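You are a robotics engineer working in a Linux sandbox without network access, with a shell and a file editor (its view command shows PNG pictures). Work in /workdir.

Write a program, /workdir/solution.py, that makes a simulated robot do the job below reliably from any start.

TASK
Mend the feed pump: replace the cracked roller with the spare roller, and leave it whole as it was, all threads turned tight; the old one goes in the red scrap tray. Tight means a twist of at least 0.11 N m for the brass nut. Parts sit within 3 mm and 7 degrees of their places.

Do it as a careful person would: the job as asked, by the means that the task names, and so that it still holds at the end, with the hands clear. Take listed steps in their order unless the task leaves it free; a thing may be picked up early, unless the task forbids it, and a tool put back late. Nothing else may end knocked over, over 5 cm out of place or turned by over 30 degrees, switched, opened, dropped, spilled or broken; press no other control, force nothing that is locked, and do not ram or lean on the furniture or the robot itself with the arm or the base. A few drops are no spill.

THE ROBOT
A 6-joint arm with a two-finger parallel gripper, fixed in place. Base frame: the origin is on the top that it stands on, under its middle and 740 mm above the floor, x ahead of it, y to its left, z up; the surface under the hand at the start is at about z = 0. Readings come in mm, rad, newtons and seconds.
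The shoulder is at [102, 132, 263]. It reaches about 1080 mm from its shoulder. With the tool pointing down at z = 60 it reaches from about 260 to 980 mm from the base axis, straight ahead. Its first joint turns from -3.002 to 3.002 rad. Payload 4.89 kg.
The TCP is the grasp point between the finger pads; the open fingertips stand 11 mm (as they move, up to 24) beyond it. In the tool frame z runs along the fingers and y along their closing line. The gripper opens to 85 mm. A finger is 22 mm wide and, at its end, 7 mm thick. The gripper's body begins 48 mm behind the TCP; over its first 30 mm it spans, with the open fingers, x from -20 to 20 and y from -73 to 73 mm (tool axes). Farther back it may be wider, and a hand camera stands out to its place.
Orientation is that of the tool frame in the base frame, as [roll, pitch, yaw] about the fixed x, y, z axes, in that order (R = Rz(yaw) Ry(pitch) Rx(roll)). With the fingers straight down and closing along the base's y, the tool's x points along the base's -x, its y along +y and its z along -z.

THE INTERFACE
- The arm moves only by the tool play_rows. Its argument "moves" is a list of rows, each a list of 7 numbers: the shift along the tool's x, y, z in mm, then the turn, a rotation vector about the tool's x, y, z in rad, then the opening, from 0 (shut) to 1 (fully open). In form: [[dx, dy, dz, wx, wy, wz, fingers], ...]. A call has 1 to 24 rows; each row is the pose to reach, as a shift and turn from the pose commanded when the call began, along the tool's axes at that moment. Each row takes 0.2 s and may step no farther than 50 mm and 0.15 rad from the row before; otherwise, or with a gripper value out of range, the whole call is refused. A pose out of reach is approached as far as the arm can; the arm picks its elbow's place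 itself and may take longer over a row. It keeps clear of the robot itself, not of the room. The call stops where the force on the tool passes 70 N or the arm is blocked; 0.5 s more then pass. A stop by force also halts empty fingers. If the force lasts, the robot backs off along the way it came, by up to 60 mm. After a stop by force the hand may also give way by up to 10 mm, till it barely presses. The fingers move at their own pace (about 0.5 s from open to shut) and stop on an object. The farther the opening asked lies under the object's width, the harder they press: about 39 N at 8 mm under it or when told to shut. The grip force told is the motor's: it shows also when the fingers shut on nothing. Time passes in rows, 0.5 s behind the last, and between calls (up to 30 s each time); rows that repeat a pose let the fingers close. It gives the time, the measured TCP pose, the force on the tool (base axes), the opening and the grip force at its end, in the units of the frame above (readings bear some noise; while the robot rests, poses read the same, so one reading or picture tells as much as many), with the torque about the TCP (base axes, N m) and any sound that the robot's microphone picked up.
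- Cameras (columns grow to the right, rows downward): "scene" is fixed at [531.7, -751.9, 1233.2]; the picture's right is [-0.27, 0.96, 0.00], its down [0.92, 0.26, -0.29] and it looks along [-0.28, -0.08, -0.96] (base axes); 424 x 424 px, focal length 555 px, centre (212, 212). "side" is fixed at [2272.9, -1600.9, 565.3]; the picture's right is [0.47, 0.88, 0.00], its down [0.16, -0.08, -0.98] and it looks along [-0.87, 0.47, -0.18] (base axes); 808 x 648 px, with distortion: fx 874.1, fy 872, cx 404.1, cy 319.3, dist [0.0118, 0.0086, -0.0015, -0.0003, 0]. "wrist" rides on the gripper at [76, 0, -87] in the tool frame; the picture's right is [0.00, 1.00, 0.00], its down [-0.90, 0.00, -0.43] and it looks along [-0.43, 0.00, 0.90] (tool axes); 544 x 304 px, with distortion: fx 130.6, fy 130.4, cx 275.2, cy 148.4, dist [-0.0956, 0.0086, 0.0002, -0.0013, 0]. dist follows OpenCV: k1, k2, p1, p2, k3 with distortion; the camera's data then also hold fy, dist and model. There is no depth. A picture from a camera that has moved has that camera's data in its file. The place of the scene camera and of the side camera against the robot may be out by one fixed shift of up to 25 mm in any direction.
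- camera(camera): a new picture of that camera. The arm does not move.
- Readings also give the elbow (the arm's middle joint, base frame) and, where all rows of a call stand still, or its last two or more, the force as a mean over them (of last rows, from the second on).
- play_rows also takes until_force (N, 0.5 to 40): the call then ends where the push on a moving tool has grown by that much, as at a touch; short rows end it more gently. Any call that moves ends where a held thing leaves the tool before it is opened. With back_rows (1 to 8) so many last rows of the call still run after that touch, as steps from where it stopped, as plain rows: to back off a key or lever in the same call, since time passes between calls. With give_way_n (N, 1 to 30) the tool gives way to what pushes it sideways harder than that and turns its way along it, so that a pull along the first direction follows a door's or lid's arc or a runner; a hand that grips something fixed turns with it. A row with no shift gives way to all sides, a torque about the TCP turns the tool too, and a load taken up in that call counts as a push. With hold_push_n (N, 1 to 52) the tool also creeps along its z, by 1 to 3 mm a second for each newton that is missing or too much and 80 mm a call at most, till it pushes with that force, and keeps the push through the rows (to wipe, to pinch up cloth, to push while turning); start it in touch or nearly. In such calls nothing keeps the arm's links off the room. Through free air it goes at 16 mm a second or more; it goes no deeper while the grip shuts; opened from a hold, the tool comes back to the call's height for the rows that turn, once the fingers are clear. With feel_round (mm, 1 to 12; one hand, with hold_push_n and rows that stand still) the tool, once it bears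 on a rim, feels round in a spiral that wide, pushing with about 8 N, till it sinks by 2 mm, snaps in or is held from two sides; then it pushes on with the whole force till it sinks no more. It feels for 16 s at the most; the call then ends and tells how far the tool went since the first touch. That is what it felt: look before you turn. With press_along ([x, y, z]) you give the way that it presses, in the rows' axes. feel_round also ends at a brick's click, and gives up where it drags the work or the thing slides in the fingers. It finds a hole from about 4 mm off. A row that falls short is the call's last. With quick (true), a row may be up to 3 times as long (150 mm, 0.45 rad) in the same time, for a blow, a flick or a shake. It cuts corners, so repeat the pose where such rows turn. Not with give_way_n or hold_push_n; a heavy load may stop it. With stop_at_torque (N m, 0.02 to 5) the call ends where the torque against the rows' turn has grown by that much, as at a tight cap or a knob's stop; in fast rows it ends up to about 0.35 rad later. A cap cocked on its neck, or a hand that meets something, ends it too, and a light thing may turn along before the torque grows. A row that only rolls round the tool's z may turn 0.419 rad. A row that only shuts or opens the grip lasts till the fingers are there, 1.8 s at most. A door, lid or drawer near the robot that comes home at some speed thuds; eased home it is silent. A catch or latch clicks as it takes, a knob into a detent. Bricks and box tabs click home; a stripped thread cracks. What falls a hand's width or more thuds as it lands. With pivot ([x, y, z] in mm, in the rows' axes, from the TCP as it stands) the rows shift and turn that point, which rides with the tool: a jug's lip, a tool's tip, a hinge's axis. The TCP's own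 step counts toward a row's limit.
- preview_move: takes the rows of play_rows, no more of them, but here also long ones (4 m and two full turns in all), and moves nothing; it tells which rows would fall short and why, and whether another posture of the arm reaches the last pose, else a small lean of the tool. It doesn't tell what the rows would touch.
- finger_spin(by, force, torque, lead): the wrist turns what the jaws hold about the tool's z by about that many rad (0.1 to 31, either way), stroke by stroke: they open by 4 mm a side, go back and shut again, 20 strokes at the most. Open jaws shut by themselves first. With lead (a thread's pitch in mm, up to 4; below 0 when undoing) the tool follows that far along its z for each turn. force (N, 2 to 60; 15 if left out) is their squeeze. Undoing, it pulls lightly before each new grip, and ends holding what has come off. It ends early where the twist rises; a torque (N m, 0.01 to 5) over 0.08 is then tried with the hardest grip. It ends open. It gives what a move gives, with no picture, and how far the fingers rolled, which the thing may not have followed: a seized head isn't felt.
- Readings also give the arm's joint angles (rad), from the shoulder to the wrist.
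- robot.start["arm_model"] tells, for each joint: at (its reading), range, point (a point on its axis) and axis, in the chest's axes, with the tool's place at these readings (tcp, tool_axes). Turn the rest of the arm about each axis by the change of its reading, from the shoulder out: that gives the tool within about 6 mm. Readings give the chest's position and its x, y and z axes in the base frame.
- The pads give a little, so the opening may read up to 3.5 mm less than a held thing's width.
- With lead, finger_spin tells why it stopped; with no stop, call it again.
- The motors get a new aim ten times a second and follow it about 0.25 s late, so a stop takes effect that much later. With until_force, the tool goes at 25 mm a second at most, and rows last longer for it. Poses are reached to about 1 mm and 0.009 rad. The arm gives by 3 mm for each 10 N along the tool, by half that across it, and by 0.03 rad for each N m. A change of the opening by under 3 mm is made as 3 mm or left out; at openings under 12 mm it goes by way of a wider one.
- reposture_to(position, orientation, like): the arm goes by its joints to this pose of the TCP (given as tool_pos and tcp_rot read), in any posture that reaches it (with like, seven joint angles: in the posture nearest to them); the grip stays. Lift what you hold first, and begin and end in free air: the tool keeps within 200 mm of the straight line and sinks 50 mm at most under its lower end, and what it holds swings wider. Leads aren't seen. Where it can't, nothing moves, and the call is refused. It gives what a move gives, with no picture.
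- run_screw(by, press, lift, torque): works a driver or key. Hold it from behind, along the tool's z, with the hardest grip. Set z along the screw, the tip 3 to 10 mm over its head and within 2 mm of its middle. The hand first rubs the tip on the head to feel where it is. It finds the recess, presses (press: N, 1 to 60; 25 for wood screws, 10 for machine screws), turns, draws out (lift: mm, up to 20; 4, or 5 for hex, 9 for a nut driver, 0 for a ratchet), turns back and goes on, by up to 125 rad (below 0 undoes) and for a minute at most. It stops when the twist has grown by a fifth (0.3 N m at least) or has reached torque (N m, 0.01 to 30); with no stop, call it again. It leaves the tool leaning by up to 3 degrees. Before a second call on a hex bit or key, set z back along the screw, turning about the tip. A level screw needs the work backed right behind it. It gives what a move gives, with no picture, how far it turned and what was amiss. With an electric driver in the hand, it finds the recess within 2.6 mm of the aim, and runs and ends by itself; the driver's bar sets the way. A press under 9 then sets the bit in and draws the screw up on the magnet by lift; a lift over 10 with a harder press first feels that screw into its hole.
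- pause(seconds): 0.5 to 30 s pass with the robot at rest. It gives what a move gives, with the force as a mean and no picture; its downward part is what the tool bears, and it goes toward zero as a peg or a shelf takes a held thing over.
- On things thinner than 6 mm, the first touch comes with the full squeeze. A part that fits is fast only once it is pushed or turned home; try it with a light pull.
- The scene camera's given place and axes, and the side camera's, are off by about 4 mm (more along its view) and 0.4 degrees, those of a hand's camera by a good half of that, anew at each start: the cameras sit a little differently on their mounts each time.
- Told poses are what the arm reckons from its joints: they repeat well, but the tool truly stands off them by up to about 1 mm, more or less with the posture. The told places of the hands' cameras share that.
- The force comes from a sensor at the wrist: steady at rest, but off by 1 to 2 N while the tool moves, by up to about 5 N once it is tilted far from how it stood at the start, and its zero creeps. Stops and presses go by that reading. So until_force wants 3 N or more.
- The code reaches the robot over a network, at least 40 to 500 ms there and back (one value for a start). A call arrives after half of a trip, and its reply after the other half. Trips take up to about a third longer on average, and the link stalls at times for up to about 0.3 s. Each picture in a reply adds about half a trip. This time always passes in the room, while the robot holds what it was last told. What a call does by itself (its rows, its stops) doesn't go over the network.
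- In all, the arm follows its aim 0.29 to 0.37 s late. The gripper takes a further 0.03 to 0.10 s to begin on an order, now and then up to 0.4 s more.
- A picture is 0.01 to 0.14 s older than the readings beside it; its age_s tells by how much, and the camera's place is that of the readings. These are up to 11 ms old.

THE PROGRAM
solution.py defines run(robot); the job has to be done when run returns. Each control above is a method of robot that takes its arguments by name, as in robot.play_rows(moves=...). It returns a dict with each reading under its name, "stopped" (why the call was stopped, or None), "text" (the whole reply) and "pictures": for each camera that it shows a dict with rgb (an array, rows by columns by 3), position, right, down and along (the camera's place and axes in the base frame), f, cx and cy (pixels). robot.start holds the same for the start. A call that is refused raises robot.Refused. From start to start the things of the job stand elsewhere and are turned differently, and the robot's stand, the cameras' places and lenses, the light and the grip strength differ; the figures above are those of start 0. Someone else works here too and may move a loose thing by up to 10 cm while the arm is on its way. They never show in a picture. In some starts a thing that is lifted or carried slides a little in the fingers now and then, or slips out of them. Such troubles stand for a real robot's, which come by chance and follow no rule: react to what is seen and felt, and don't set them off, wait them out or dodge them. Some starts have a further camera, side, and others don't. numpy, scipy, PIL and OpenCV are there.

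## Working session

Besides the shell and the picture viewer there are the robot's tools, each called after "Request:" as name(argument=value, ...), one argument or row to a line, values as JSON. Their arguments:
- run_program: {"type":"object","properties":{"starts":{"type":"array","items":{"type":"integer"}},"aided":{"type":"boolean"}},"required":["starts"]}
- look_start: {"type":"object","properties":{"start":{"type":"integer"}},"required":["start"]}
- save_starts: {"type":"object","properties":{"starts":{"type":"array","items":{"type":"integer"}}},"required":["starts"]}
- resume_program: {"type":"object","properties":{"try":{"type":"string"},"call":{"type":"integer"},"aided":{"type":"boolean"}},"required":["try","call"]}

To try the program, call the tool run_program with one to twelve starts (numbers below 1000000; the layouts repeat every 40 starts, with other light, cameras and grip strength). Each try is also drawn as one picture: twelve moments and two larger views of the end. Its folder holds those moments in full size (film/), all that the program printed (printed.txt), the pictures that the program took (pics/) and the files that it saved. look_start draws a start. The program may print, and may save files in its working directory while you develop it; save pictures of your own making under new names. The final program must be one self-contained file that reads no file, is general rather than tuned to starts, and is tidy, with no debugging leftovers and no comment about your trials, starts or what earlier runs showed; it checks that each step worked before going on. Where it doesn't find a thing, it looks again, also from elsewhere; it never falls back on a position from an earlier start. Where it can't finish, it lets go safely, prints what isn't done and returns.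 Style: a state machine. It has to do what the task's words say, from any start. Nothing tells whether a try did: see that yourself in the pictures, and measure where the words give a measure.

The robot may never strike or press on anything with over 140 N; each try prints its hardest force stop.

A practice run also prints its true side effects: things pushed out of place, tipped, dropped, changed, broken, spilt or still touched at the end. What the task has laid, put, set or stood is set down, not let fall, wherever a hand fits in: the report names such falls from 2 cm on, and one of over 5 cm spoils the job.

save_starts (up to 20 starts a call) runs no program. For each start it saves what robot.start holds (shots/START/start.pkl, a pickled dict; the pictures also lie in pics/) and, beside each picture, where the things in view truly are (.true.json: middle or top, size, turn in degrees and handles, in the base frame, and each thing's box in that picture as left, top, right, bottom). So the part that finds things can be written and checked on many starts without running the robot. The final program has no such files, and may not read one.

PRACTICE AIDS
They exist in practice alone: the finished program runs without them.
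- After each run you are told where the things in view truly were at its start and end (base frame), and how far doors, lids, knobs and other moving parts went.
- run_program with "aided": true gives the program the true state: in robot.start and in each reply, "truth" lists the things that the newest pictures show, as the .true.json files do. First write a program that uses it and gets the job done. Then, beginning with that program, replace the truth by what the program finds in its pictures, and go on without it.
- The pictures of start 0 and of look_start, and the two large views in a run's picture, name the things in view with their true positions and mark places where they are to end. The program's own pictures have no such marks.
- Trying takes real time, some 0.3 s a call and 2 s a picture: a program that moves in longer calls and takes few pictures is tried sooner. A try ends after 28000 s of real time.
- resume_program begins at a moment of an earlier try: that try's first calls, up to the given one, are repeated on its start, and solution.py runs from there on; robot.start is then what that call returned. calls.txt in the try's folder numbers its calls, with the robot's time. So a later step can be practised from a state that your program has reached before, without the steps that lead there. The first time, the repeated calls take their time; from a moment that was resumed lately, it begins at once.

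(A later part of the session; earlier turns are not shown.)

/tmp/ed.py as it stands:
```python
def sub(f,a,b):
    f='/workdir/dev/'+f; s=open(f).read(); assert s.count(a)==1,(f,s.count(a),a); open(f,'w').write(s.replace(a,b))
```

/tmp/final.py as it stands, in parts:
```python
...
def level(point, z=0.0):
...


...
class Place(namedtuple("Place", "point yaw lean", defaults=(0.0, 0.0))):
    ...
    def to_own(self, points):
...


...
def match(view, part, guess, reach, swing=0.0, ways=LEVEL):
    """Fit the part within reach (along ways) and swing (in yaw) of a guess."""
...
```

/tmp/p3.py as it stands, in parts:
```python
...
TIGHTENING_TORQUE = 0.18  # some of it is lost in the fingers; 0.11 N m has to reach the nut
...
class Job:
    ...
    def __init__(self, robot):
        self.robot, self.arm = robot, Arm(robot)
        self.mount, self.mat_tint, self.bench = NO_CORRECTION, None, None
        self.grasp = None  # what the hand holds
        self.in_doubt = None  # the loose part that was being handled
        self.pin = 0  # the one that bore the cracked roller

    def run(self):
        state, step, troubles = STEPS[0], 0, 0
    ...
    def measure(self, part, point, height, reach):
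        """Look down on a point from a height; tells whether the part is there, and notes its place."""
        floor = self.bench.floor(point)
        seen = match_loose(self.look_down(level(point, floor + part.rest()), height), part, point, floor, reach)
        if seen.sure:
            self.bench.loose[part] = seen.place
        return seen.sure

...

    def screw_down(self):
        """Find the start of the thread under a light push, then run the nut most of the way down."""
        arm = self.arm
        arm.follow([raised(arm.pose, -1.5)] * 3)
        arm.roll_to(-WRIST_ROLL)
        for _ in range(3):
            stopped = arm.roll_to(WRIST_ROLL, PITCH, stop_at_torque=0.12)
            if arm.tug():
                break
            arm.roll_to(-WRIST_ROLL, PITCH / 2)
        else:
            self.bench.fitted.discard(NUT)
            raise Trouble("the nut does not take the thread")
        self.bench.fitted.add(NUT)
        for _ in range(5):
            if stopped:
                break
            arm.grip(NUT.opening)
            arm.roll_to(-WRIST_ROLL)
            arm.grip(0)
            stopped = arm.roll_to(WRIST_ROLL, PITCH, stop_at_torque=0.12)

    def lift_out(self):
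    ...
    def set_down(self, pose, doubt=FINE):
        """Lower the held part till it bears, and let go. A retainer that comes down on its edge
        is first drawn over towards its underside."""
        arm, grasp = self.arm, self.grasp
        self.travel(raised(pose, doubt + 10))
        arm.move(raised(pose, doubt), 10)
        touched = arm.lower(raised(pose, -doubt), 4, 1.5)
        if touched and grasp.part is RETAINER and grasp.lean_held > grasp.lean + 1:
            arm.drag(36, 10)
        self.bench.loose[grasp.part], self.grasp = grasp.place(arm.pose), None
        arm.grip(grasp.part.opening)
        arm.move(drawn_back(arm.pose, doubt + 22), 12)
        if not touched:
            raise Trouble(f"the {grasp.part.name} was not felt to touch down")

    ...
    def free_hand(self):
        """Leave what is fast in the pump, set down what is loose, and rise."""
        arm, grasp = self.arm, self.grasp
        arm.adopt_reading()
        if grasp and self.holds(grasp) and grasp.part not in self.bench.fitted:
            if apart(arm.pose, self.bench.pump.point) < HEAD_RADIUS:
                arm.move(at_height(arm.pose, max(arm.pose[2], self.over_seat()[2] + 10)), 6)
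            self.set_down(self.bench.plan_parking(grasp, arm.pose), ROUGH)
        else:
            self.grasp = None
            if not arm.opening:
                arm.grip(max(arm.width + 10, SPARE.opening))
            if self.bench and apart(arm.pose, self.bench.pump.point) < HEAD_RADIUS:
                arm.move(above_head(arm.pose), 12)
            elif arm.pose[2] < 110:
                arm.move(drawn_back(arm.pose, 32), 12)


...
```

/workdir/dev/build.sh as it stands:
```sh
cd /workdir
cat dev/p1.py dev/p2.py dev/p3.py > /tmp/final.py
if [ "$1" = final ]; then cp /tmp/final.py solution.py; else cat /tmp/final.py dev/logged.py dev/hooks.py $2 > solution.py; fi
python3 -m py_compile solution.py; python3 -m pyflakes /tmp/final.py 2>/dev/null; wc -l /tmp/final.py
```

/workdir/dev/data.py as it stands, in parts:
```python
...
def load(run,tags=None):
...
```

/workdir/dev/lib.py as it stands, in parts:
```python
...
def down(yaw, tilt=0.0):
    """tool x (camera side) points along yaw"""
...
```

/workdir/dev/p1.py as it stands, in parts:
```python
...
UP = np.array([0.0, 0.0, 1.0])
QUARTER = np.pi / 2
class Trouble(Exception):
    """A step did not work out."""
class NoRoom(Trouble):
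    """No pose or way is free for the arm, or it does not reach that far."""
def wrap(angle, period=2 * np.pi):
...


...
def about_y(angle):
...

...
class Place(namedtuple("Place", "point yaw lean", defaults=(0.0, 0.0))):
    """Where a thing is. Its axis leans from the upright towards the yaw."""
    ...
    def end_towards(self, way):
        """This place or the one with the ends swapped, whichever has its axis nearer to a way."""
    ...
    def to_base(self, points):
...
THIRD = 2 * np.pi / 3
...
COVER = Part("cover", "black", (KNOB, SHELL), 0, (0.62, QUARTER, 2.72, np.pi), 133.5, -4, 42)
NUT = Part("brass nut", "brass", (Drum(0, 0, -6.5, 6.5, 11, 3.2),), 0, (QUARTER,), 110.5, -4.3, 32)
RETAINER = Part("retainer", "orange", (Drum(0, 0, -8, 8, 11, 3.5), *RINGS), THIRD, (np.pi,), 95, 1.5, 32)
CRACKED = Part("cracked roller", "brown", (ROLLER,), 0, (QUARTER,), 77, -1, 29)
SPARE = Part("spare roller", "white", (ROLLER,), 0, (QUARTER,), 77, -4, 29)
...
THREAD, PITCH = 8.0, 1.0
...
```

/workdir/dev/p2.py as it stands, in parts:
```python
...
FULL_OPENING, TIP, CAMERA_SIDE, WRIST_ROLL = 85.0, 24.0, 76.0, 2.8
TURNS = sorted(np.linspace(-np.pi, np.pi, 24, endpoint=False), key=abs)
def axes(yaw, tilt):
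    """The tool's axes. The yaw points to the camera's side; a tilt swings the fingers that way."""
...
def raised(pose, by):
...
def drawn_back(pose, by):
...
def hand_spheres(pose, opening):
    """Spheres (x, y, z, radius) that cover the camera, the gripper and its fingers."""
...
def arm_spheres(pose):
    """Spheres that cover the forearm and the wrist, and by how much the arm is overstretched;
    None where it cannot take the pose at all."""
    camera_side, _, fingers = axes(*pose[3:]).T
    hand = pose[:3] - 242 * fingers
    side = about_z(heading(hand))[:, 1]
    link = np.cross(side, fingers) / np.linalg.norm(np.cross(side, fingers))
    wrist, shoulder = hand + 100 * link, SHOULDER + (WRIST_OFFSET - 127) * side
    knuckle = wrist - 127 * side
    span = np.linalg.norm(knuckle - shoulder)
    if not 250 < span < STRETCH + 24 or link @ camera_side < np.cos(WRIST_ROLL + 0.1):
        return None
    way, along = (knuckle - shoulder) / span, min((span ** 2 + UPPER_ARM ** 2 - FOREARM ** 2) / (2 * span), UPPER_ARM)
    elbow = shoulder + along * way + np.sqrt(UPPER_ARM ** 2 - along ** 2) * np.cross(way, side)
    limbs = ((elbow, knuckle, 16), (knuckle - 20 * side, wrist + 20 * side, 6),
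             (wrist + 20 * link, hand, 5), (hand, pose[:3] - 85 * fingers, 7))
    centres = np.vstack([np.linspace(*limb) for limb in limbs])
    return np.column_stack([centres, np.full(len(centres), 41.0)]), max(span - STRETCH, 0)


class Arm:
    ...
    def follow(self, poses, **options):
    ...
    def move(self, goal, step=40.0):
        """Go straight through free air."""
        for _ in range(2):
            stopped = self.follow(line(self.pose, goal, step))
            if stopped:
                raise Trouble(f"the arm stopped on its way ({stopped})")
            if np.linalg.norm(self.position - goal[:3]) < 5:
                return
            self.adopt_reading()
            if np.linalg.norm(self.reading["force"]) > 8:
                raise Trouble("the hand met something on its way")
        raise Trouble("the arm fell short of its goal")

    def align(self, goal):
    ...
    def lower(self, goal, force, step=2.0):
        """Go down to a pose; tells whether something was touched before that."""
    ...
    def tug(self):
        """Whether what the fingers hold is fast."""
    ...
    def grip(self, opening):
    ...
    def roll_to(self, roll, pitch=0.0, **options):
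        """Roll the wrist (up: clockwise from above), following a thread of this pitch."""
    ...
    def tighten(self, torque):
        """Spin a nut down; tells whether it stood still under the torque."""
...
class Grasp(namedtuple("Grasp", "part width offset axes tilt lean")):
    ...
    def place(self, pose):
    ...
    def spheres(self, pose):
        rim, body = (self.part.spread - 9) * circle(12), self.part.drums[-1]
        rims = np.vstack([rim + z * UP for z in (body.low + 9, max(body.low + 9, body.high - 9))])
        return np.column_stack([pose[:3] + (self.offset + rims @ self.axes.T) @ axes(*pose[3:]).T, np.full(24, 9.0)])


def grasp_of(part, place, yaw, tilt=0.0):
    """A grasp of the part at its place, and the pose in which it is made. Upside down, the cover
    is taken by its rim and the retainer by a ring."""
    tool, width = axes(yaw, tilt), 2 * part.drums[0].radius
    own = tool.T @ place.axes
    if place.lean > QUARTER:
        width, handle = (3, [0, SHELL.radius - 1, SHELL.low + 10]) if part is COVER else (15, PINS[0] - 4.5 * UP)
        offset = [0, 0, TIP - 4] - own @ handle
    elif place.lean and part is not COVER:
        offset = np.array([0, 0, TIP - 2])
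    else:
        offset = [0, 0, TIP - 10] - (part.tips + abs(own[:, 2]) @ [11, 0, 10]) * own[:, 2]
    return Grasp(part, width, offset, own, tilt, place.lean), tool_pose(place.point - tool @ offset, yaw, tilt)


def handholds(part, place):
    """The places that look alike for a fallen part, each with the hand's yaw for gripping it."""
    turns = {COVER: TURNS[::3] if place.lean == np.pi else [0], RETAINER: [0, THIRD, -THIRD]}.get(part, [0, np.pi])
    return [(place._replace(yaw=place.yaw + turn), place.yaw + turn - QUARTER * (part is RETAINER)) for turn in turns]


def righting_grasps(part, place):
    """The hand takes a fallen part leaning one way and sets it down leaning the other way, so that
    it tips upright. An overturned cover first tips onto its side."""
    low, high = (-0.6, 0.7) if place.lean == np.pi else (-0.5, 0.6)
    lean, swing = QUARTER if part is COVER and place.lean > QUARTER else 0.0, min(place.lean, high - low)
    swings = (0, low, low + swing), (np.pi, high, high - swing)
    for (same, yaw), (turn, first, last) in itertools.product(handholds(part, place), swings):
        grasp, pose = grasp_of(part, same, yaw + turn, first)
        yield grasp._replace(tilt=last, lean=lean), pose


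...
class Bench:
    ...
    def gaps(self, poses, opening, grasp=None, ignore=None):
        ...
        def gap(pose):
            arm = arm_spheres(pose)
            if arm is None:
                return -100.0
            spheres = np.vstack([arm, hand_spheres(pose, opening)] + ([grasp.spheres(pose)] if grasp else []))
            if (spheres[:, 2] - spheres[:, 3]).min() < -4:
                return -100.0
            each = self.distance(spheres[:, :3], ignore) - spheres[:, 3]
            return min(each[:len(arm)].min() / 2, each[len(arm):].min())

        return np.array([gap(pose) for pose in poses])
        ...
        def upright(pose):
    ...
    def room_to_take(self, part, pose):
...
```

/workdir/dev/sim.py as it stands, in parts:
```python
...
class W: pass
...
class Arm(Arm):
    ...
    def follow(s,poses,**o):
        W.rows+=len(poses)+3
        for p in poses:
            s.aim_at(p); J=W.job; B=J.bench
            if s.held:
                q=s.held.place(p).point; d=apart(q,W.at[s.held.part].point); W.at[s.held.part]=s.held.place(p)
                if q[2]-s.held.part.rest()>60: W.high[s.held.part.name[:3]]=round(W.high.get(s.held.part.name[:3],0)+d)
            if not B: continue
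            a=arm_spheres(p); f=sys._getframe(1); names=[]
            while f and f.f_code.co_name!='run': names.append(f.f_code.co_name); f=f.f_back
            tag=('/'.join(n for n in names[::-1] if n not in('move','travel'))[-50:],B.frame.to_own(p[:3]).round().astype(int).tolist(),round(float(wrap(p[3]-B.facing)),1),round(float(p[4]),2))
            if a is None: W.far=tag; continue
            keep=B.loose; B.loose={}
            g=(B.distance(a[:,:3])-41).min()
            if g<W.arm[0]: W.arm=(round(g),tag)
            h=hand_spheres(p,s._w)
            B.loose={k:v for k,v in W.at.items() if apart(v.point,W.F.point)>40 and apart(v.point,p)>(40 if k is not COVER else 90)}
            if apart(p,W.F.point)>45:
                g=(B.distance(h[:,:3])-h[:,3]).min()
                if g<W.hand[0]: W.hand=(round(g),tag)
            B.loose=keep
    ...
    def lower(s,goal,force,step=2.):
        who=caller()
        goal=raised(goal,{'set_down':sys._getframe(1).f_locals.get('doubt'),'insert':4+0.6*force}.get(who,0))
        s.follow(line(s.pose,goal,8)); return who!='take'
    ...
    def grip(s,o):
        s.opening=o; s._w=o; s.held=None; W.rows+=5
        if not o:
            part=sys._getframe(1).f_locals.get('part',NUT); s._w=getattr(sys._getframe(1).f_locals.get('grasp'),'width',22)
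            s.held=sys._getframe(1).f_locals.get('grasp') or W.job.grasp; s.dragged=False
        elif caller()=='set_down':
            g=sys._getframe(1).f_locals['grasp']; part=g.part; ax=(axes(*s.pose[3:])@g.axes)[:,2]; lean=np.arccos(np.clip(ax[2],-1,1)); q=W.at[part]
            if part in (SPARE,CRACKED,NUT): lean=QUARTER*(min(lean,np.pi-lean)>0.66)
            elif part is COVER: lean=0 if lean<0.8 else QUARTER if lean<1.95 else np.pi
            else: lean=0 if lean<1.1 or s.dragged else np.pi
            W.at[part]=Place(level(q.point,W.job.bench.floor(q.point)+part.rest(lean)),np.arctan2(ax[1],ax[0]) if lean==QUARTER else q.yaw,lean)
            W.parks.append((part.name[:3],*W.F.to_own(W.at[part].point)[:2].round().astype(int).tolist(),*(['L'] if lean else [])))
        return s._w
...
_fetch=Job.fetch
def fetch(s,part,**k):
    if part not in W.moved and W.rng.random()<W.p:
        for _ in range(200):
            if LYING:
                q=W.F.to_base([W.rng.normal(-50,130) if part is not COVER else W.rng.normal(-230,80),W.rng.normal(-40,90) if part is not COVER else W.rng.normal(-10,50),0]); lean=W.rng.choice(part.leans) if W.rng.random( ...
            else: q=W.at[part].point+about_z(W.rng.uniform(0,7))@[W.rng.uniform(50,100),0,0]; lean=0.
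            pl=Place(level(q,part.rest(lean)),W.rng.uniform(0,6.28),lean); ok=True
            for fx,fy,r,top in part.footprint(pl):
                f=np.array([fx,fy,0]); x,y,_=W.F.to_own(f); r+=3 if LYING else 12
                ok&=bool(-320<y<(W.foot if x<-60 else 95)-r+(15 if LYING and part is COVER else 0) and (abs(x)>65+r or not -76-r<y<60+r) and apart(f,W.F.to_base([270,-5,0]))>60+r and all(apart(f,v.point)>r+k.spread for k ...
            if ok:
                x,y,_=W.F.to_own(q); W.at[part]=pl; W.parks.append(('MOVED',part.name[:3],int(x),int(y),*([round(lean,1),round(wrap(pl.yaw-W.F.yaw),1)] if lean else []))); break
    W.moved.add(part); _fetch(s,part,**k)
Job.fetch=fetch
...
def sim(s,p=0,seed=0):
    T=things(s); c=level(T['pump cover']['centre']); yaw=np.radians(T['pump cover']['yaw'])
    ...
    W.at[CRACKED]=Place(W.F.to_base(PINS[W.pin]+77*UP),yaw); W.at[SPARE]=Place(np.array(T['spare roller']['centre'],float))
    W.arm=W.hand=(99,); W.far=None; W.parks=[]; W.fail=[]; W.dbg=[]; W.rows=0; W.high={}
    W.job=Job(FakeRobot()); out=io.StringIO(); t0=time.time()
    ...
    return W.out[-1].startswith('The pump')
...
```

```bash
cd /workdir && python3 - <<'E'
exec(open('/tmp/ed.py').read())
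sub('p2.py','''            arm = arm_spheres(pose)
            if arm is None:
                return -100.0
''','''            arm, overstretch = arm_spheres(pose)
            if arm is None:
                return -100.0
''')
sub('p2.py','''            return min(each[:len(arm)].min() / 2, each[len(arm):].min())
''','''            return min(each[:len(arm)].min() / 2, each[len(arm):].min(), -overstretch or np.inf)
''')
sub('p2.py','''np.cos(WRIST_ROLL + 0.1):
        return None
''','''np.cos(WRIST_ROLL + 0.1):
        return None, 0
''')
sub('p2.py','''        raise Trouble("the arm fell short of its goal")
''','''        raise NoRoom("the arm fell short of its goal")

    def retreat(self, by):
        """Draw the fingers back, as far as the arm reaches."""
        with contextlib.suppress(NoRoom):
            self.move(drawn_back(self.pose, by), 12)
''')
sub('p3.py','''        arm.move(drawn_back(arm.pose, doubt + 22), 12)
''','''        arm.retreat(doubt + 22)
''')
sub('p3.py','''                arm.move(drawn_back(arm.pose, 32), 12)
''','''                arm.retreat(32)
''')
# the nut's two ends
sub('p2.py','''    if place.lean > QUARTER:
        width, handle''','''    if place.lean > QUARTER and part is not NUT:
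        width, handle''')
sub('p2.py','''    elif place.lean and part is not COVER:
        offset = np.array([0, 0, TIP - 2])
    else:
        offset = [0, 0, TIP - 10] - (part.tips + abs(own[:, 2]) @ [11, 0, 10]) * own[:, 2]
''','''    elif place.lean == QUARTER and part is not COVER:
        offset = np.array([0, 0, TIP - 2])
    else:
        top = tool.T @ place.end_towards(UP).axes[:, 2] if part is NUT else own[:, 2]
        offset = [0, 0, TIP - 10] - (part.tips + abs(top) @ [11, 0, 10]) * top
''')
sub('p2.py','''    turns = {COVER: TURNS[::3] if place.lean == np.pi else [0], RETAINER: [0, THIRD, -THIRD]}.get(part, [0, np.pi])
''','''    if part in (COVER, NUT):
        turns = TURNS if place.lean == np.pi else [0]
    else:
        turns = [0, THIRD, -THIRD] if part is RETAINER else [0, np.pi]
''')
sub('p2.py','''    it tips upright. An overturned cover first tips onto its side."""''','''    it tips upright. Overturned, the cover and the nut first tip onto their sides."""''')
sub('p2.py','''QUARTER if part is COVER and place.lean > QUARTER else 0.0,''','''QUARTER if part is not RETAINER and place.lean > QUARTER else 0.0,''')
sub('p3.py','''        self.pin = 0  # the one that bore the cracked roller
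''','''        self.pin = 0  # the one that bore the cracked roller
        self.nut_top = UP  # the nut's ends look alike, but it only threads one way up
''')
sub('p3.py','''            self.bench.loose[part] = seen.place
''','''            self.bench.loose[part] = seen.place.end_towards(self.nut_top) if part is NUT else seen.place
''')
sub('p3.py','''        arm.grip(grasp.part.opening)
        arm.retreat''','''        if grasp.part is NUT:
            self.nut_top = self.bench.loose[NUT].axes[:, 2]
        arm.grip(grasp.part.opening)
        arm.retreat''')
sub('p3.py','''    def screw_down(self):
        """Find the start of the thread under a light push, then run the nut most of the way down."""
        arm = self.arm
        arm.follow([raised(arm.pose, -1.5)] * 3)
        arm.roll_to(-WRIST_ROLL)
        for _ in range(3):
            stopped = arm.roll_to(WRIST_ROLL, PITCH, stop_at_torque=0.12)
            if arm.tug():
                break
            arm.roll_to(-WRIST_ROLL, PITCH / 2)
        else:
            self.bench.fitted.discard(NUT)
            raise Trouble("the nut does not take the thread")
        self.bench.fitted.add(NUT)
        for _ in range(5):
            if stopped:
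                break
            arm.grip(NUT.opening)
            arm.roll_to(-WRIST_ROLL)
            arm.grip(0)
            stopped = arm.roll_to(WRIST_ROLL, PITCH, stop_at_torque=0.12)
''','''    def start_thread(self):
        """Turn the nut under a light push till it is fast. Upside down, it slides along the stud."""
        arm, grasp = self.arm, self.grasp
        for _ in range(4):
            if grasp.place(arm.pose).point[2] < NUT.seat + THREAD / 3:
                self.grasp = grasp._replace(axes=grasp.axes @ about_y(np.pi), lean=np.pi)
                raise Trouble("the nut is upside down")
            arm.follow([raised(arm.pose, -1.5)] * 3)
            arm.roll_to(-WRIST_ROLL)
            arm.roll_to(WRIST_ROLL, PITCH, stop_at_torque=0.12)
            if arm.tug():
                self.bench.fitted.add(NUT)
                return
            arm.roll_to(-WRIST_ROLL, PITCH / 2)
            arm.lower(raised(arm.pose, -THREAD), 4)
        raise Trouble("the nut does not take the thread")

    def screw_down(self):
        """Run the nut most of the way down in long strokes, then tighten it."""
        arm = self.arm
        for _ in range(5):
            arm.grip(NUT.opening)
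            arm.roll_to(-WRIST_ROLL)
            arm.grip(0)
            if arm.roll_to(WRIST_ROLL, PITCH, stop_at_torque=0.12):
                break
        if not any(arm.tighten(TIGHTENING_TORQUE) for _ in range(10)):
            raise Trouble("the nut does not come tight")
''')
E
grep -n "def fit_nut" -A22 dev/p3.py
```

```text
146:    def fit_nut(self):
147-        arm, begun = self.arm, NUT in self.bench.fitted
148-        if begun:
149-            on_stud = self.sight(NUT)
150-            self.take(NUT, on_stud._replace(point=on_stud.point + THREAD / 2 * UP))
151-        else:
152-            self.sight(RETAINER)
153-            self.fetch(NUT)
154-            self.insert(force=6, slack=THREAD + 3)
155-        top = arm.position[2]
156-        self.screw_down()
157-        if not any(arm.tighten(TIGHTENING_TORQUE) for _ in range(10)):
158-            raise Trouble("the nut does not come tight")
159-        jammed = not begun and top - arm.position[2] < THREAD / 2
160-        self.leave_fitted()
161-        if jammed:
162-            self.remove_nut()
163-            raise Trouble("the nut jammed above its seat")
164-        self.check_fitted(NUT)
165-
166-    def fit_cover(self):
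167-        arm = self.arm
168-        if COVER in self.bench.fitted:
```

```bash
cd /workdir && python3 - <<'E'
exec(open('/tmp/ed.py').read())
sub('p3.py','''        self.screw_down()
        if not any(arm.tighten(TIGHTENING_TORQUE) for _ in range(10)):
            raise Trouble("the nut does not come tight")
        jammed''','''        self.start_thread()
        self.screw_down()
        jammed''')
sub('p3.py','''        arm, grasp = self.arm, self.grasp
        for _ in range(4):
            if grasp.place''','''        arm, grasp = self.arm, self.grasp
        self.bench.fitted.discard(NUT)
        for _ in range(4):
            if grasp.place''')
sub('sim.py','''a=arm_spheres(p); f=''','''a,over=arm_spheres(p); f=''')
sub('sim.py','''if a is None: W.far=tag; continue''','''if a is None or over>8: W.far=tag; continue''')
sub('sim.py','''{'set_down':sys._getframe(1).f_locals.get('doubt'),'insert':4+0.6*force}''','''{'set_down':sys._getframe(1).f_locals.get('doubt'),'insert':4+0.6*force+8*(force==6 and W.job.grasp.place(goal).lean==0 and W.at[NUT].lean==0 and (axes(*goal[3:])@W.job.grasp.axes)[2,2]>0 and not W.flip)}''')
sub('sim.py','''            if part in (SPARE,CRACKED,NUT): lean=QUARTER*(min(lean,np.pi-lean)>0.66)
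''','''            if part is NUT: lean=0 if lean<1.04 else np.pi if lean>np.pi-1.04 else QUARTER; W.flip=False
            elif part in (SPARE,CRACKED): lean=QUARTER*(min(lean,np.pi-lean)>0.66)
''')
sub('sim.py','''    W.moved.add(part); _fetch(s,part,**k)''','''    if part is NUT and part not in W.moved and os.environ.get('FLIP'): W.flip=True
    W.moved.add(part); _fetch(s,part,**k)''')
sub('sim.py','''W.rows=0; W.high={}''','''W.rows=0; W.high={}; W.flip=False''')
E
sh dev/build.sh; FLIP=1 timeout 500 python3 dev/sim.py '[0,3,4,6,10,15,16,24]' 0 '[0]' v 2>&1 | cut -c1-420
```

```text
1388 /tmp/final.py
Traceback (most recent call last):
  File "/workdir/dev/sim.py", line 126, in <module>
    ok=sim(s,p,seed)
  File "/workdir/dev/sim.py", line 119, in sim
    with contextlib.redirect_stdout(out): W.job.run()
                                          ~~~~~~~~~^^
  File "<string>", line 949, in run
  File "<string>", line 993, in remove_cover
  File "<string>", line 1234, in take
  File "/workdir/dev/sim.py", line 43, in lower
    goal=raised(goal,{'set_down':sys._getframe(1).f_locals.get('doubt'),'insert':4+0.6*force+8*(force==6 and W.job.grasp.place(goal).lean==0 and W.at[NUT].lean==0 and (axes(*goal[3:])@W.job.grasp.axes)[2,2]>0 and not W.flip)}.get(who,0))
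                                                                                                             ^^^^^^^^^^^^^^^^^
AttributeError: 'NoneType' object has no attribute 'place'
```

```bash
cd /workdir && sed -i "s/8\*(force==6 and W.job/8*(force==6 and who=='insert' and W.job/" dev/sim.py && FLIP=1 timeout 500 python3 dev/sim.py '[0,3,4,6,10,15,16,24]' 0 '[0]' v 2>&1 | cut -c1-420
```

```text
0/0 FAIL ['plan_parking<free_hand<recover', 'plan_parking<free_hand<recover'] 23s cov,-300,-40 bra,-80,-120 ret,40,-120 cra,260,-19 ARM -41 ('give_up/lower', [0, 0, 26], 0.0, 0.0) HAND 13  
3/0 FAIL ['plan_parking<free_hand<recover', 'plan_parking<free_hand<recover'] 28s cov,-320,-40 bra,-140,-40 ret,160,-60 cra,260,-19 ARM -41 ('give_up/lower', [0, 0, 26], -0.0, 0.0) HAND 10  
4/0 FAIL ['plan_parking<free_hand<recover', 'plan_parking<free_hand<recover'] 30s cov,-300,-60 bra,-140,-60 ret,160,-60 cra,260,-19 ARM -41 ('give_up/lower', [0, 0, 26], -0.0, 0.0) HAND 13  
6/0 FAIL ['plan_parking<free_hand<recover', 'plan_parking<free_hand<recover'] 28s cov,-320,-40 bra,-140,-40 ret,160,-60 cra,260,-19 ARM -41 ('give_up/lower', [0, 0, 26], 0.0, 0.0) HAND 12  
10/0 FAIL ['plan_parking<free_hand<recover', 'plan_parking<free_hand<recover'] 26s cov,-320,-40 bra,-100,-100 ret,160,-60 cra,260,-19 ARM -41 ('give_up/lower', [0, 0, 26], 0.0, 0.0) HAND 13  
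15/0 FAIL ['plan_parking<free_hand<recover', 'plan_parking<free_hand<recover'] 25s cov,220,-180 bra,100,-100 ret,-160,-40 cra,260,-19 ARM -41 ('give_up/lower', [0, 0, 26], -0.0, 0.0) HAND 13  
16/0 FAIL ['plan_parking<free_hand<recover', 'plan_parking<free_hand<recover'] 26s cov,-320,-40 bra,-100,-100 ret,160,-60 cra,260,-19 ARM -41 ('give_up/lower', [0, 0, 26], -0.0, 0.0) HAND 13  
24/0 FAIL ['plan_parking<free_hand<recover', 'plan_parking<free_hand<recover'] 23s cov,-300,-40 bra,-140,-40 ret,-120,-120 cra,260,-19 ARM -41 ('give_up/lower', [0, 0, 26], 0.0, 0.0) HAND 13  
```

```bash
cd /workdir && cat > /tmp/dbg.py <<'E'
import sys; sys.argv=['x']; __name__='dbg'
exec(open('/workdir/dev/sim.py').read())
sim(3); b=W.job.bench; b.loose={k:v for k,v in b.loose.items()}; b.fitted.discard(COVER); b.loose[COVER]=Place(W.F.to_base([-320,-40,78.5]))
pl=Place(W.F.to_base([-160,-80,6.5]),0.,np.pi)
for g,p in righting_grasps(NUT,pl):
    h=hand_spheres(p,32); print(round(wrap(p[3]-b.facing),1),p[4],g.offset.round(1),round(b.room_to_take(NUT,p)),round((h[:,2]-h[:,3]).min(),1),end=' | ')
E
python3 /tmp/dbg.py | cut -c1-1200
```

```text
-3.1 -0.6 [ 5.7  0.  22.4] -96 4.0 | 0.0 0.7 [-6.7  0.  22. ] -96 4.0 | -2.9 -0.6 [ 5.7  0.  22.4] -96 4.0 | 0.3 0.7 [-6.7  0.  22. ] -96 4.0 | 2.9 -0.6 [ 5.7  0.  22.4] -96 4.0 | -0.3 0.7 [-6.7  0.  22. ] -96 4.0 | -2.6 -0.6 [ 5.7  0.  22.4] -96 4.0 | 0.5 0.7 [-6.7  0.  22. ] -96 4.0 | 2.6 -0.6 [ 5.7  0.  22.4] -96 4.0 | -0.5 0.7 [-6.7  0.  22. ] -96 4.0 | -2.4 -0.6 [ 5.7  0.  22.4] -4 4.0 | 0.8 0.7 [-6.7  0.  22. ] -96 4.0 | 2.4 -0.6 [ 5.7  0.  22.4] -7 4.0 | -0.8 0.7 [-6.7  0.  22. ] -96 4.0 | -2.1 -0.6 [ 5.7  0.  22.4] 23 4.0 | 1.0 0.7 [-6.7  0.  22. ] 16 4.0 | 2.1 -0.6 [ 5.7  0.  22.4] 26 4.0 | -1.0 0.7 [-6.7  0.  22. ] 22 4.0 | -1.8 -0.6 [ 5.7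  0.  22.4] 18 4.0 | 1.3 0.7 [-6.7  0.  22. ] 15 4.0 | 1.8 -0.6 [ 5.7  0.  22.4] 12 4.0 | -1.3 0.7 [-6.7  0.  22. ] 17 4.0 | 1.6 -0.6 [ 5.7  0.  22.4] -16 4.0 | -1.6 0.7 [-6.7  0.  22. ] 12 4.0 | -1.6 -0.6 [ 5.7  0.  22.4] 2 4.0 | 1.6 0.7 [-6.7  0.  22. ] 10 4.0 | -1.3 -0.6 [ 5.7  0.  22.4] -10 4.0 | 1.8 0.7 [-6.7  0.  22. ] 6 4.0 | 1.3 -0.6 [ 5.7  0.  22.4] -20 4.0 | -1.8 0.7 [-6.7  0.  22. ] 8 4.0 | -1.0 -0.6 [ 5.7  0.  22.4] -16 4.0 | 2.1 0.7 [-6.7  0.  22. ] -16 4.0 | 1.0 -0.6 [ 5.7  0.  22.4] -13 4.0 | -2.1 0.7 [-6.7  0.  22. ] -8 4
```

```bash
cd /workdir && python3 - <<'E'
exec(open('/tmp/ed.py').read())
sub('p2.py','''        rims = np.vstack([rim + z * UP for z in (body.low + 9, max(body.low + 9, body.high - 9))])
''','''        low = min(body.low + 9, 0)
        rims = np.vstack([rim + z * UP for z in (low, max(low, body.high - 9))])
''')
E
sh dev/build.sh; FLIP=1 timeout 550 python3 dev/sim.py '[0,3,4,6,10,15,16,24]' 0 '[0]' v 2>&1 | cut -c1-420
```

```text
1389 /tmp/final.py
0/0 ok  19s cov,-300,-40 bra,-80,-120 ret,40,-120 cra,260,-19 bra,-120,-60,L Gbra,-1.3,0.7 bra,-160,-100,L Gbra,-1.6,0.6 bra,-140,-60 ARM 11 HAND 7  Could not screw the brass nut on tight: the nut is upside down
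3/0 ok  5s cov,-320,-40 bra,-140,-40 ret,160,-60 cra,260,-19 bra,-140,-40,L Gbra,2.6,-0.6 bra,-140,-100,L Gbra,-1.6,-0.5 bra,-140,-40 ARM 22 HAND 10  Could not screw the brass nut on tight: the nut is upside down
4/0 ok  15s cov,-300,-60 bra,-140,-60 ret,160,-60 cra,260,-19 bra,-140,-60,L Gbra,2.4,-0.6 bra,-40,-140,L Gbra,-1.6,-0.5 bra,-140,-40 ARM 22 HAND 13  Could not screw the brass nut on tight: the nut is upside down
6/0 ok  5s cov,-320,-40 bra,-140,-40 ret,160,-60 cra,260,-19 bra,-140,-40,L Gbra,2.1,-0.6 bra,-140,-100,L Gbra,-1.6,-0.5 bra,-140,-40 ARM 18 HAND 12  Could not screw the brass nut on tight: the nut is upside down
10/0 ok  23s cov,-320,-40 bra,-100,-100 ret,160,-60 cra,260,-19 bra,-140,-60,L Gbra,-1.3,0.7 bra,-120,-120,L Gbra,-1.6,-0.5 bra,-140,-40 ARM 16 HAND 13  Could not screw the brass nut on tight: the nut is upside down
15/0 ok ['route<travel<look_down'] 35s cov,220,-180 bra,100,-100 ret,-160,-40 cra,260,-19 bra,-140,-40,L Gbra,1.8,-0.6 bra,-40,-160,L Gbra,-1.8,-0.5 bra,-20,-140 ARM 25 HAND 13  
16/0 ok  6s cov,-320,-40 bra,-100,-100 ret,160,-60 cra,260,-19 bra,-140,-40,L Gbra,2.6,-0.6 bra,-140,-100,L Gbra,-1.6,-0.5 bra,-140,-40 ARM 22 HAND 13  Could not screw the brass nut on tight: the nut is upside down
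24/0 ok  79s cov,-300,-40 bra,-140,-40 ret,-120,-120 cra,260,-19 bra,-100,-40,L Gbra,-1.3,0.7 bra,-140,-100,L Gbra,-1.6,0.6 bra,-140,-80 ARM 14 HAND 7  Could not screw the brass nut on tight: the nut is upside down
```

```bash
cd /workdir && (timeout 560 python3 dev/sim.py 'range(0,20)' 0 '[0]' v > /tmp/o1 2>&1 & timeout 560 python3 dev/sim.py 'range(20,40)' 0 '[0]' v > /tmp/o2 2>&1; wait); cat /tmp/o1 /tmp/o2 | sed 's/cra,260,-19//; s/cov,//; s/bra,//; s/ret,//' | cut -c1-130; ls runs/025_start24/state* runs/025_start18/state* runs/025_start15/state* | sed 's/runs.025_start//; s/.json//' | tr '\n' ' '
```

```text
0/0 ok  3s -300,-40 -80,-120 40,-120  ARM 11 HAND 13  
1/0 ok  4s -320,-40 -140,-40 160,-60  ARM 20 HAND 11  
2/0 ok  4s -320,-40 -140,-40 -100,-120  ARM 23 HAND 13  
3/0 ok  3s -320,-40 -140,-40 160,-60  ARM 22 HAND 10  
4/0 ok  4s -300,-60 -140,-60 160,-60  ARM 22 HAND 13  
5/0 ok  4s -300,-40 -140,-40 -160,-120  ARM 17 HAND 13  
6/0 ok  3s -320,-40 -140,-40 160,-60  ARM 18 HAND 12  
7/0 ok  4s -300,-40 -140,-40 -40,-140  ARM 17 HAND 13  
8/0 ok  4s -300,-40 -140,-40 -100,-120  Gspa,0.0,0.2 ARM 17 HAND 9  
9/0 ok  3s -300,-40 -160,-40 -160,-140  ARM 11 HAND 12  
10/0 ok  4s -320,-40 -100,-100 160,-60  ARM 16 HAND 13  
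11/0 ok  4s -300,-40 -140,-40 -160,-120  ARM 17 HAND 13  
12/0 ok  3s -320,-140 -140,-40 160,-60  ARM 20 HAND 13  
13/0 ok  4s -300,-40 -140,-40 -160,-120  ARM 17 HAND 13  
14/0 ok  4s -300,-40 -140,-40 -100,-120  Gspa,0.0,0.2 ARM 17 HAND 13  
15/0 ok  3s 220,-180 100,-100 -160,-40  ARM 25 HAND 13  
16/0 ok  4s -320,-40 -100,-100 160,-60  ARM 22 HAND 13  
17/0 ok  5s -300,-40 -140,-40 -100,-120  Gspa,0.8,0.2 ARM 17 HAND 9  
18/0 ok  3s -300,-40 -140,-40 -160,-140  ARM 17 HAND 13  
19/0 ok  3s -300,-40 -140,-40 -100,-120  Gspa,0.0,0.2 ARM 17 HAND 12  
20/0 ok  4s -300,-40 -140,-40 -100,-120  Gspa,0.0,0.35 ARM 11 HAND 13  
21/0 ok  3s -300,-40 -140,-40 -160,-140  ARM 11 HAND 13  
22/0 ok  3s -300,-40 -140,-40 -100,-120  Gspa,0.0,0.2 ARM 17 HAND 13  
23/0 ok  4s -320,-40 -140,-60 160,-40  ARM 23 HAND 13  
24/0 ok  3s -300,-40 -140,-40 -120,-120  ARM 17 HAND 13  
25/0 ok  3s -300,-40 -160,-40 -80,-140  Gspa,1.3,0.0 ARM 17 HAND 10  
26/0 ok  4s -300,-40 -100,-100 -180,-140  ARM 17 HAND 10  
27/0 ok  3s -300,-40 -140,-80 -80,-140  Gspa,1.0,0.0 ARM 17 HAND 9  
28/0 ok  4s 220,-180 100,-100 20,-160  Gspa,0.0,0.2 ARM 11 HAND 13  
29/0 ok  4s -300,-40 140,-60 -120,-120  ARM 18 HAND 13  
30/0 ok  3s -300,-40 -140,-40 -120,-120  Gspa,0.3,-0.35 spa,-40,-140 ARM 15 HAND 13  
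31/0 ok  4s -300,-40 -140,-40 160,-60  ARM 16 HAND 13  
32/0 ok  4s -320,-40 -140,-60 160,-60  ARM 18 HAND 13  
33/0 ok  10s -300,-40 -140,-40 -100,-120  Gspa,0.0,0.5 spa,-180,-100 ARM 17 HAND 13  
34/0 ok  4s -300,-40 -140,-40 -40,-140  ARM 17 HAND 13  
35/0 ok  4s -300,-40 -140,-40 -100,-120  Gspa,-0.5,0.2 ARM 17 HAND 9  
36/0 ok  3s -300,-40 -140,-40 -100,-120  Gspa,0.0,0.2 ARM 17 HAND 11  
37/0 ok  4s -320,-40 -100,-100 160,-60  ARM 22 HAND 13  
38/0 ok  4s 220,-180 100,-100 -160,-60  Gspa,0.0,0.2 ARM 22 HAND 13  
39/0 ok  3s -300,-40 -140,-40 -40,-140  ARM 17 HAND 13  
15/state_106 15/state_131 15/state_183 15/state_210 15/state_341 15/state_343 15/state_345 15/state_347 15/state_349 15/state_351 18/state_102 18/state_150 18/state_163 18/state_183 18/state_197 18/state_214 18/state_242 18/state_284 18/state_356 18/state_381 18/state_420 18/state_464 18/state_521 18/state_548 24/state_106 24/state_129 24/state_151 24/state_177 24/state_305 24/state_309 24/state_367 24/state_410 24/state_454 24/state_499 
```

```bash
cd /workdir && python3 dev/mkresume.py 025_start24:309 025_start18:381 025_start15:341
```

```text
1389 /tmp/final.py
025_start24:309 8 brass nut 554.0
025_start18:381 8 brass nut 755.8
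025_start15:341 7 retainer 570.8
```

Request:
resume_program(
  try="025_start18",
  call=381,
  aided=true,
)

```text
start 18: the program ran to its end; ended at 1174 s after 151 calls; force stops 0; side effects: none; picture: runs/026_start18/film.png
truly, at the start (base frame, mm): spare roller middle [72.0, -873.0, 10.0], turned -15.0 degrees; pump roller middle [185.0, -749.0, 77.0], turned 0.0 degrees; pump roller middle [145.0, -749.0, 77.0], turned 0.0 degrees; roller retainer middle [165.0, -766.0, 95.0], turned 0.0 degrees; brass nut middle [165.0, -760.0, 110.0], turned 0.0 degrees; pump cover middle [165.0, -760.0, 98.0], turned 0.0 degrees; cracked roller middle [165.0, -783.0, 77.0], turned 0.0 degrees; red scrap tray inside top [435.0, -765.0, 4.0], turned 0.0 degrees; pump leaflet middle [-114.0, -560.0, 133.0], turned -3.0 degrees; feed pump middle [165.0, -766.0, 57.0], turned 0.0 degrees; oxygen probe middle [-69.0, -414.0, 61.0], turned 180.0 degrees; air sparger middle [26.0, -415.0, 71.0], turned 180.0 degrees; acidity probe middle [-21.0, -414.0, 61.0], turned 180.0 degrees
truly, at the end (base frame, mm): spare roller middle [165.0, -782.0, 77.0], turned -15.0 degrees; pump roller middle [185.0, -747.0, 77.0], turned -13.0 degrees; pump roller middle [146.0, -747.0, 77.0], turned 0.0 degrees; roller retainer middle [165.0, -764.0, 95.0], turned 1.0 degrees; brass nut middle [165.0, -759.0, 110.0], turned 17.0 degrees; pump cover middle [165.0, -759.0, 98.0], turned 5.0 degrees; cracked roller middle [422.0, -780.0, 13.0], turned 179.0 degrees; red scrap tray inside top [435.0, -765.0, 4.0], turned 0.0 degrees; feed pump middle [165.0, -765.0, 57.0], turned 1.0 degrees; fermenter leaflet middle [330.0, -561.0, 133.0], turned 179.0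 degrees; scrap tray middle [435.0, -765.0, 11.0], turned 0.0 degrees; pump leaflet middle [-114.0, -560.0, 133.0], turned -3.0 degrees
Could not screw the brass nut on tight: the nut is upside down
The pump is mended.
```

```bash
cd /workdir; python3 dev/k.py 026_start18 nut | cut -c1-200 | grep "\]t[0-9]\|touch"; grep "fing" runs/026_start18/trace.txt | cut -c1-260
```

```text
503 fing0 {'by': 8, 'force': 25, 'torque': 0.18, 'lead': 1.0} t1108 p[165.1, -758.9, 128.4] F[-0.04, 0.23, 0.31] Tz0.0 w33.3 J-0.134 T0.00 nut[-0.0, -0.1, 18.4]y20t0  the twist at the wrist rose to the torque asked for
      {'strokes': 4, 'fingers rolled': 3.892}
504 fing0 {'by': 8, 'force': 25, 'torque': 0.18, 'lead': 1.0} t1120 p[165.2, -758.9, 128.4] F[-0.08, -0.41, 0.17] Tz-0.01 w32.5 J-0.084 T0.00 nut[-0.0, -0.2, 18.4]y17t0  the twist at the wrist rose to the torque asked for
      {'strokes': 2, 'fingers rolled': 0.0}
```

Request:
resume_program(
  try="025_start24",
  call=309,
  aided=true,
)

```text
start 24: the program ran to its end; ended at 1010 s after 183 calls; force stops 0; side effects: none; picture: runs/027_start24/film.png
truly, at the start (base frame, mm): spare roller middle [140.0, -883.0, 10.0], turned 149.0 degrees; pump roller middle [185.0, -749.0, 77.0], turned 0.0 degrees; pump roller middle [145.0, -749.0, 77.0], turned 0.0 degrees; roller retainer middle [165.0, -766.0, 95.0], turned 0.0 degrees; brass nut middle [165.0, -760.0, 110.0], turned 0.0 degrees; pump cover middle [165.0, -760.0, 98.0], turned 0.0 degrees; cracked roller middle [165.0, -783.0, 77.0], turned 0.0 degrees; red scrap tray inside top [435.0, -765.0, 4.0], turned 0.0 degrees; thumb nut middle [397.0, -200.0, 8.0], turned 180.0 degrees; head plate middle [465.0, -345.0, 16.0], turned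 180.0 degrees; fermenter vessel middle [155.0, -300.0, 68.0], turned -180.0 degrees; impeller middle [215.0, -172.0, 9.0], turned 180.0 degrees; fermenter leaflet middle [330.0, -564.0, 133.0], turned 180.0 degrees; spacer sleeve middle [150.0, -165.0, 10.0], turned 180.0 degrees; air sparger middle [26.0, -415.0, 71.0], turned 180.0 degrees; harvest tube middle [3.0, -366.0, 63.0], turned -180.0 degrees
truly, at the end (base frame, mm): 
Could not screw the brass nut on tight: there is no room for the arm
Could not screw the brass nut on tight: the nut is upside down
The pump is mended.
```

Request:
resume_program(
  try="025_start15",
  call=341,
  aided=true,
)

```text
start 15: the program ran to its end; ended at 974 s after 190 calls; force stops 0; side effects: none; picture: runs/028_start15/film.png
truly, at the start (base frame, mm): spare roller middle [871.0, -112.0, 10.0], turned 121.0 degrees; pump roller middle [699.0, -165.0, 77.0], turned 90.0 degrees; pump roller middle [699.0, -205.0, 77.0], turned 90.0 degrees; roller retainer middle [716.0, -185.0, 95.0], turned 90.0 degrees; brass nut middle [710.0, -185.0, 110.0], turned 90.0 degrees; pump cover middle [710.0, -185.0, 98.0], turned 90.0 degrees; cracked roller middle [733.0, -185.0, 77.0], turned 90.0 degrees; red scrap tray inside top [715.0, 85.0, 4.0], turned 90.0 degrees; temperature probe middle [364.0, -467.0, 61.0], turned -90.0 degrees; oxygen probe middle [364.0, -419.0, 61.0], turned -90.0 degrees; stirrer shaft middle [316.0, -395.0, 72.0], turned -90.0 degrees; exhaust condenser middle [316.0, -443.0, 54.0], turned -90.0 degrees; air sparger middle [365.0, -324.0, 71.0], turned -90.0 degrees; harvest tube middle [316.0, -347.0, 63.0], turned -90.0 degrees; acidity probe middle [364.0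, -371.0, 61.0], turned -90.0 degrees; pump leaflet middle [548.0, -486.0, 133.0], turned 90.0 degrees
truly, at the end (base frame, mm): spare roller middle [733.0, -185.0, 77.0], turned -61.0 degrees; pump roller middle [699.0, -165.0, 77.0], turned 88.0 degrees; pump roller middle [698.0, -205.0, 77.0], turned 90.0 degrees; roller retainer middle [707.0, -180.0, 95.0], turned -150.0 degrees; brass nut middle [710.0, -185.0, 110.0], turned 18.0 degrees; pump cover middle [710.0, -185.0, 98.0], turned 87.0 degrees; cracked roller middle [731.0, 75.0, 14.0], turned 91.0 degrees; red scrap tray inside top [715.0, 85.0, 4.0], turned 90.0 degrees; feed pump middle [716.0, -185.0, 57.0], turned 90.0 degrees; fermenter leaflet middle [510.0, -20.0, 133.0], turned -91.0 degrees; scrap tray middle [715.0, 85.0, 11.0], turned 90.0 degrees; pump leaflet middle [548.0, -486.0, 133.0], turned 90.0 degrees
Could not screw the brass nut on tight: the nut is upside down
The pump is mended.
```

```bash
cd /workdir; cat > /tmp/card.py <<'E'
import sys,json,glob,re,numpy as np
exec(open('/tmp/final.py').read())
for r in sys.argv[1:]:
    s=int(r.split('start')[1]); T={x['name']:x for x in json.load(open(f'/workdir/shots/{s%40}/pics/000_scene.true.json'))['things']}
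    F=Place(level(T['pump cover']['centre']),np.radians(T['pump cover']['yaw'])); last={}; L=open(f'/workdir/runs/{r}/trace.txt').read().split('\n')
    for l in open(f'/workdir/runs/{r}/shots.jsonl'):
        d=json.loads(l)
        for t in d['truth']:
            if ('leaflet' in t['name'] or t['name']=='feed pump') and 'centre' in t:
                c=np.array(t['centre']); n0,c0=last.get(t['name'],(0,c)); last[t['name']]=(d['n'],c)
                if np.linalg.norm(c-c0)>1.2:
                    print(r,t['name'],n0,d['n'],F.to_own(c0).round(),((c-c0)@F.axes).round())
                    for x in L:
                        m=re.match(r'(\d+) \S+.* p(\[.*?\]) F(\[.*?\]).* J(\S+) T(\S+)',x)
                        if m and n0<int(m.group(1))<d['n'] and d['n']-n0<26: print('   ',m.group(1),F.to_own(np.array(eval(m.group(2)))).round().astype(int).tolist(),'J',m.group(4),'T',m.group(5),end='')
                    print()
E
python3 /tmp/card.py 028_start15 025_start18 025_start15 025_start13 025_start20 025_start26 022_start6 022_start3 022_start9 | cut -c1-1100
```

```text
025_start18 feed pump 52 106 [ 0. -6. 57.] [1. 1. 0.]

025_start18 feed pump 173 187 [ 1. -5. 57.] [-1.  1.  0.]
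    174 [-1, -87, 156] J -0.033 T 0.00    175 [-10, -33, 142] J 0.023 T 0.00    176 [-9, -34, 128] J 0.03 T 0.00    177 [-9, -33, 127] J 0.031 T 0.00    178 [-8, -34, 128] J 0.033 T 0.00    179 [-8, -34, 109] J 0.033 T 0.00    180 [-7, -35, 113] J 0.035 T 0.00    181 [-8, -33, 129] J 0.033 T 0.00    182 [-8, -33, 241] J 0.033 T 0.00    183 [-8, -33, 241] J 0.033 T 0.00    184 [-8, -33, 241] J 0.033 T 0.00    185 [-8, -33, 273] J 0.033 T 0.00    186 [-4, -58, 340] J -0.038 T 0.00
025_start18 fermenter leaflet 255 264 [165. 196. 133.] [0. 3. 0.]
    256 [141, -103, 55] J 0.134 T 0.00    257 [141, -27, 73] J 1.712 T 0.01    258 [141, -27, 59] J 1.714 T 0.01    259 [141, -28, 35] J 1.714 T 0.00    260 [141, -29, 34] J 1.716 T 0.01    261 [141, -27, 51] J 1.716 T 0.00    262 [141, -27, 70] J 1.716 T 0.00    263 [267, -42, 70] J 0.291 T 0.00
025_start15 fermenter leaflet 160 168 [165. 196. 133.] [-0.  2.  0.]
    161 [260, -19, 69] J -0.084 T 0.05    162 [260, -19, 56] J -0.084 T 0.05    163 [260, -20, 47] J -0.084 T 0.05    164 [260, -21, 37] J -0.084 T 0.05    165 [259, -20, 37] J -0.084 T 0.05    166 [260, -21, 70] J -0.082 T 0.05    167 [259, -95, 59] J -0.075 T 0.00
025_start15 fermenter leaflet 310 326 [165. 198. 133.] [-0.  5.  0.]
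    311 [101, -137, 53] J -0.269 T 0.00    312 [123, -54, 75] J 1.018 T 0.01    313 [123, -54, 61] J 1.012 T 0.00    314 [123, -54, 61] J 1.012 T 0.01    315 [124, -53, 60] J 1.014 T 0.01    316 [124, -54, 61] J 1.012 T 0.00    317 [123, -55, 35] J 1.011 T 0.00    318 [123, -55, 34] J 1.011 T 0.00    319 [123, -54, 53] J 1.011 T 0.00    320 [173, -69, 70] J 2.161 T 0.00    321 [173, -69, 60] J 2.159 T 0.00    322 [173, -69, 35] J 2.159 T 0.00    323 [173, -69, 34] J 2.159 T 0.00    324 [173, -69, 85] J 2.159 T 0.00    325 [157, -128, 52] J -0.208 T 0.01
022_start6 feed pump 376 392 [-1. -6. 57.] [-0.  1.  0.]
    377 [-1, 0, 172] J -0.086 T 0.00    378 [-1, 1, 154] J -0.086 T 0.00    379 [-1, 0, 154] J -0.086 T 0.00    380 [-1, 0, 184] J -0.086 T 0.00    381 [-1, 0, 231] J -0.084 T 0.00    382 [-1, 1, 231] J -0.084 T 0.00    383 [-115, -13, 232] J -0.232 T 0.00    384 [-116, -13, 186] J -0.234 T 0.00    385 [-322, -37, 186] J -0.469 T 0.00    386 [-323, -38, 120] J -0.469 T 0.00    387 [-323, -38, 110] J -0.469 T 0.00    388 [-323, -38, 99] J -0.469 T 0.00    389 [-323, -38, 99] J -0.469 T 0.00    390 [-323, -37, 131] J -0.469 T 0.00    391 [-324, -113, 123] J -0.429 T 0.00
```

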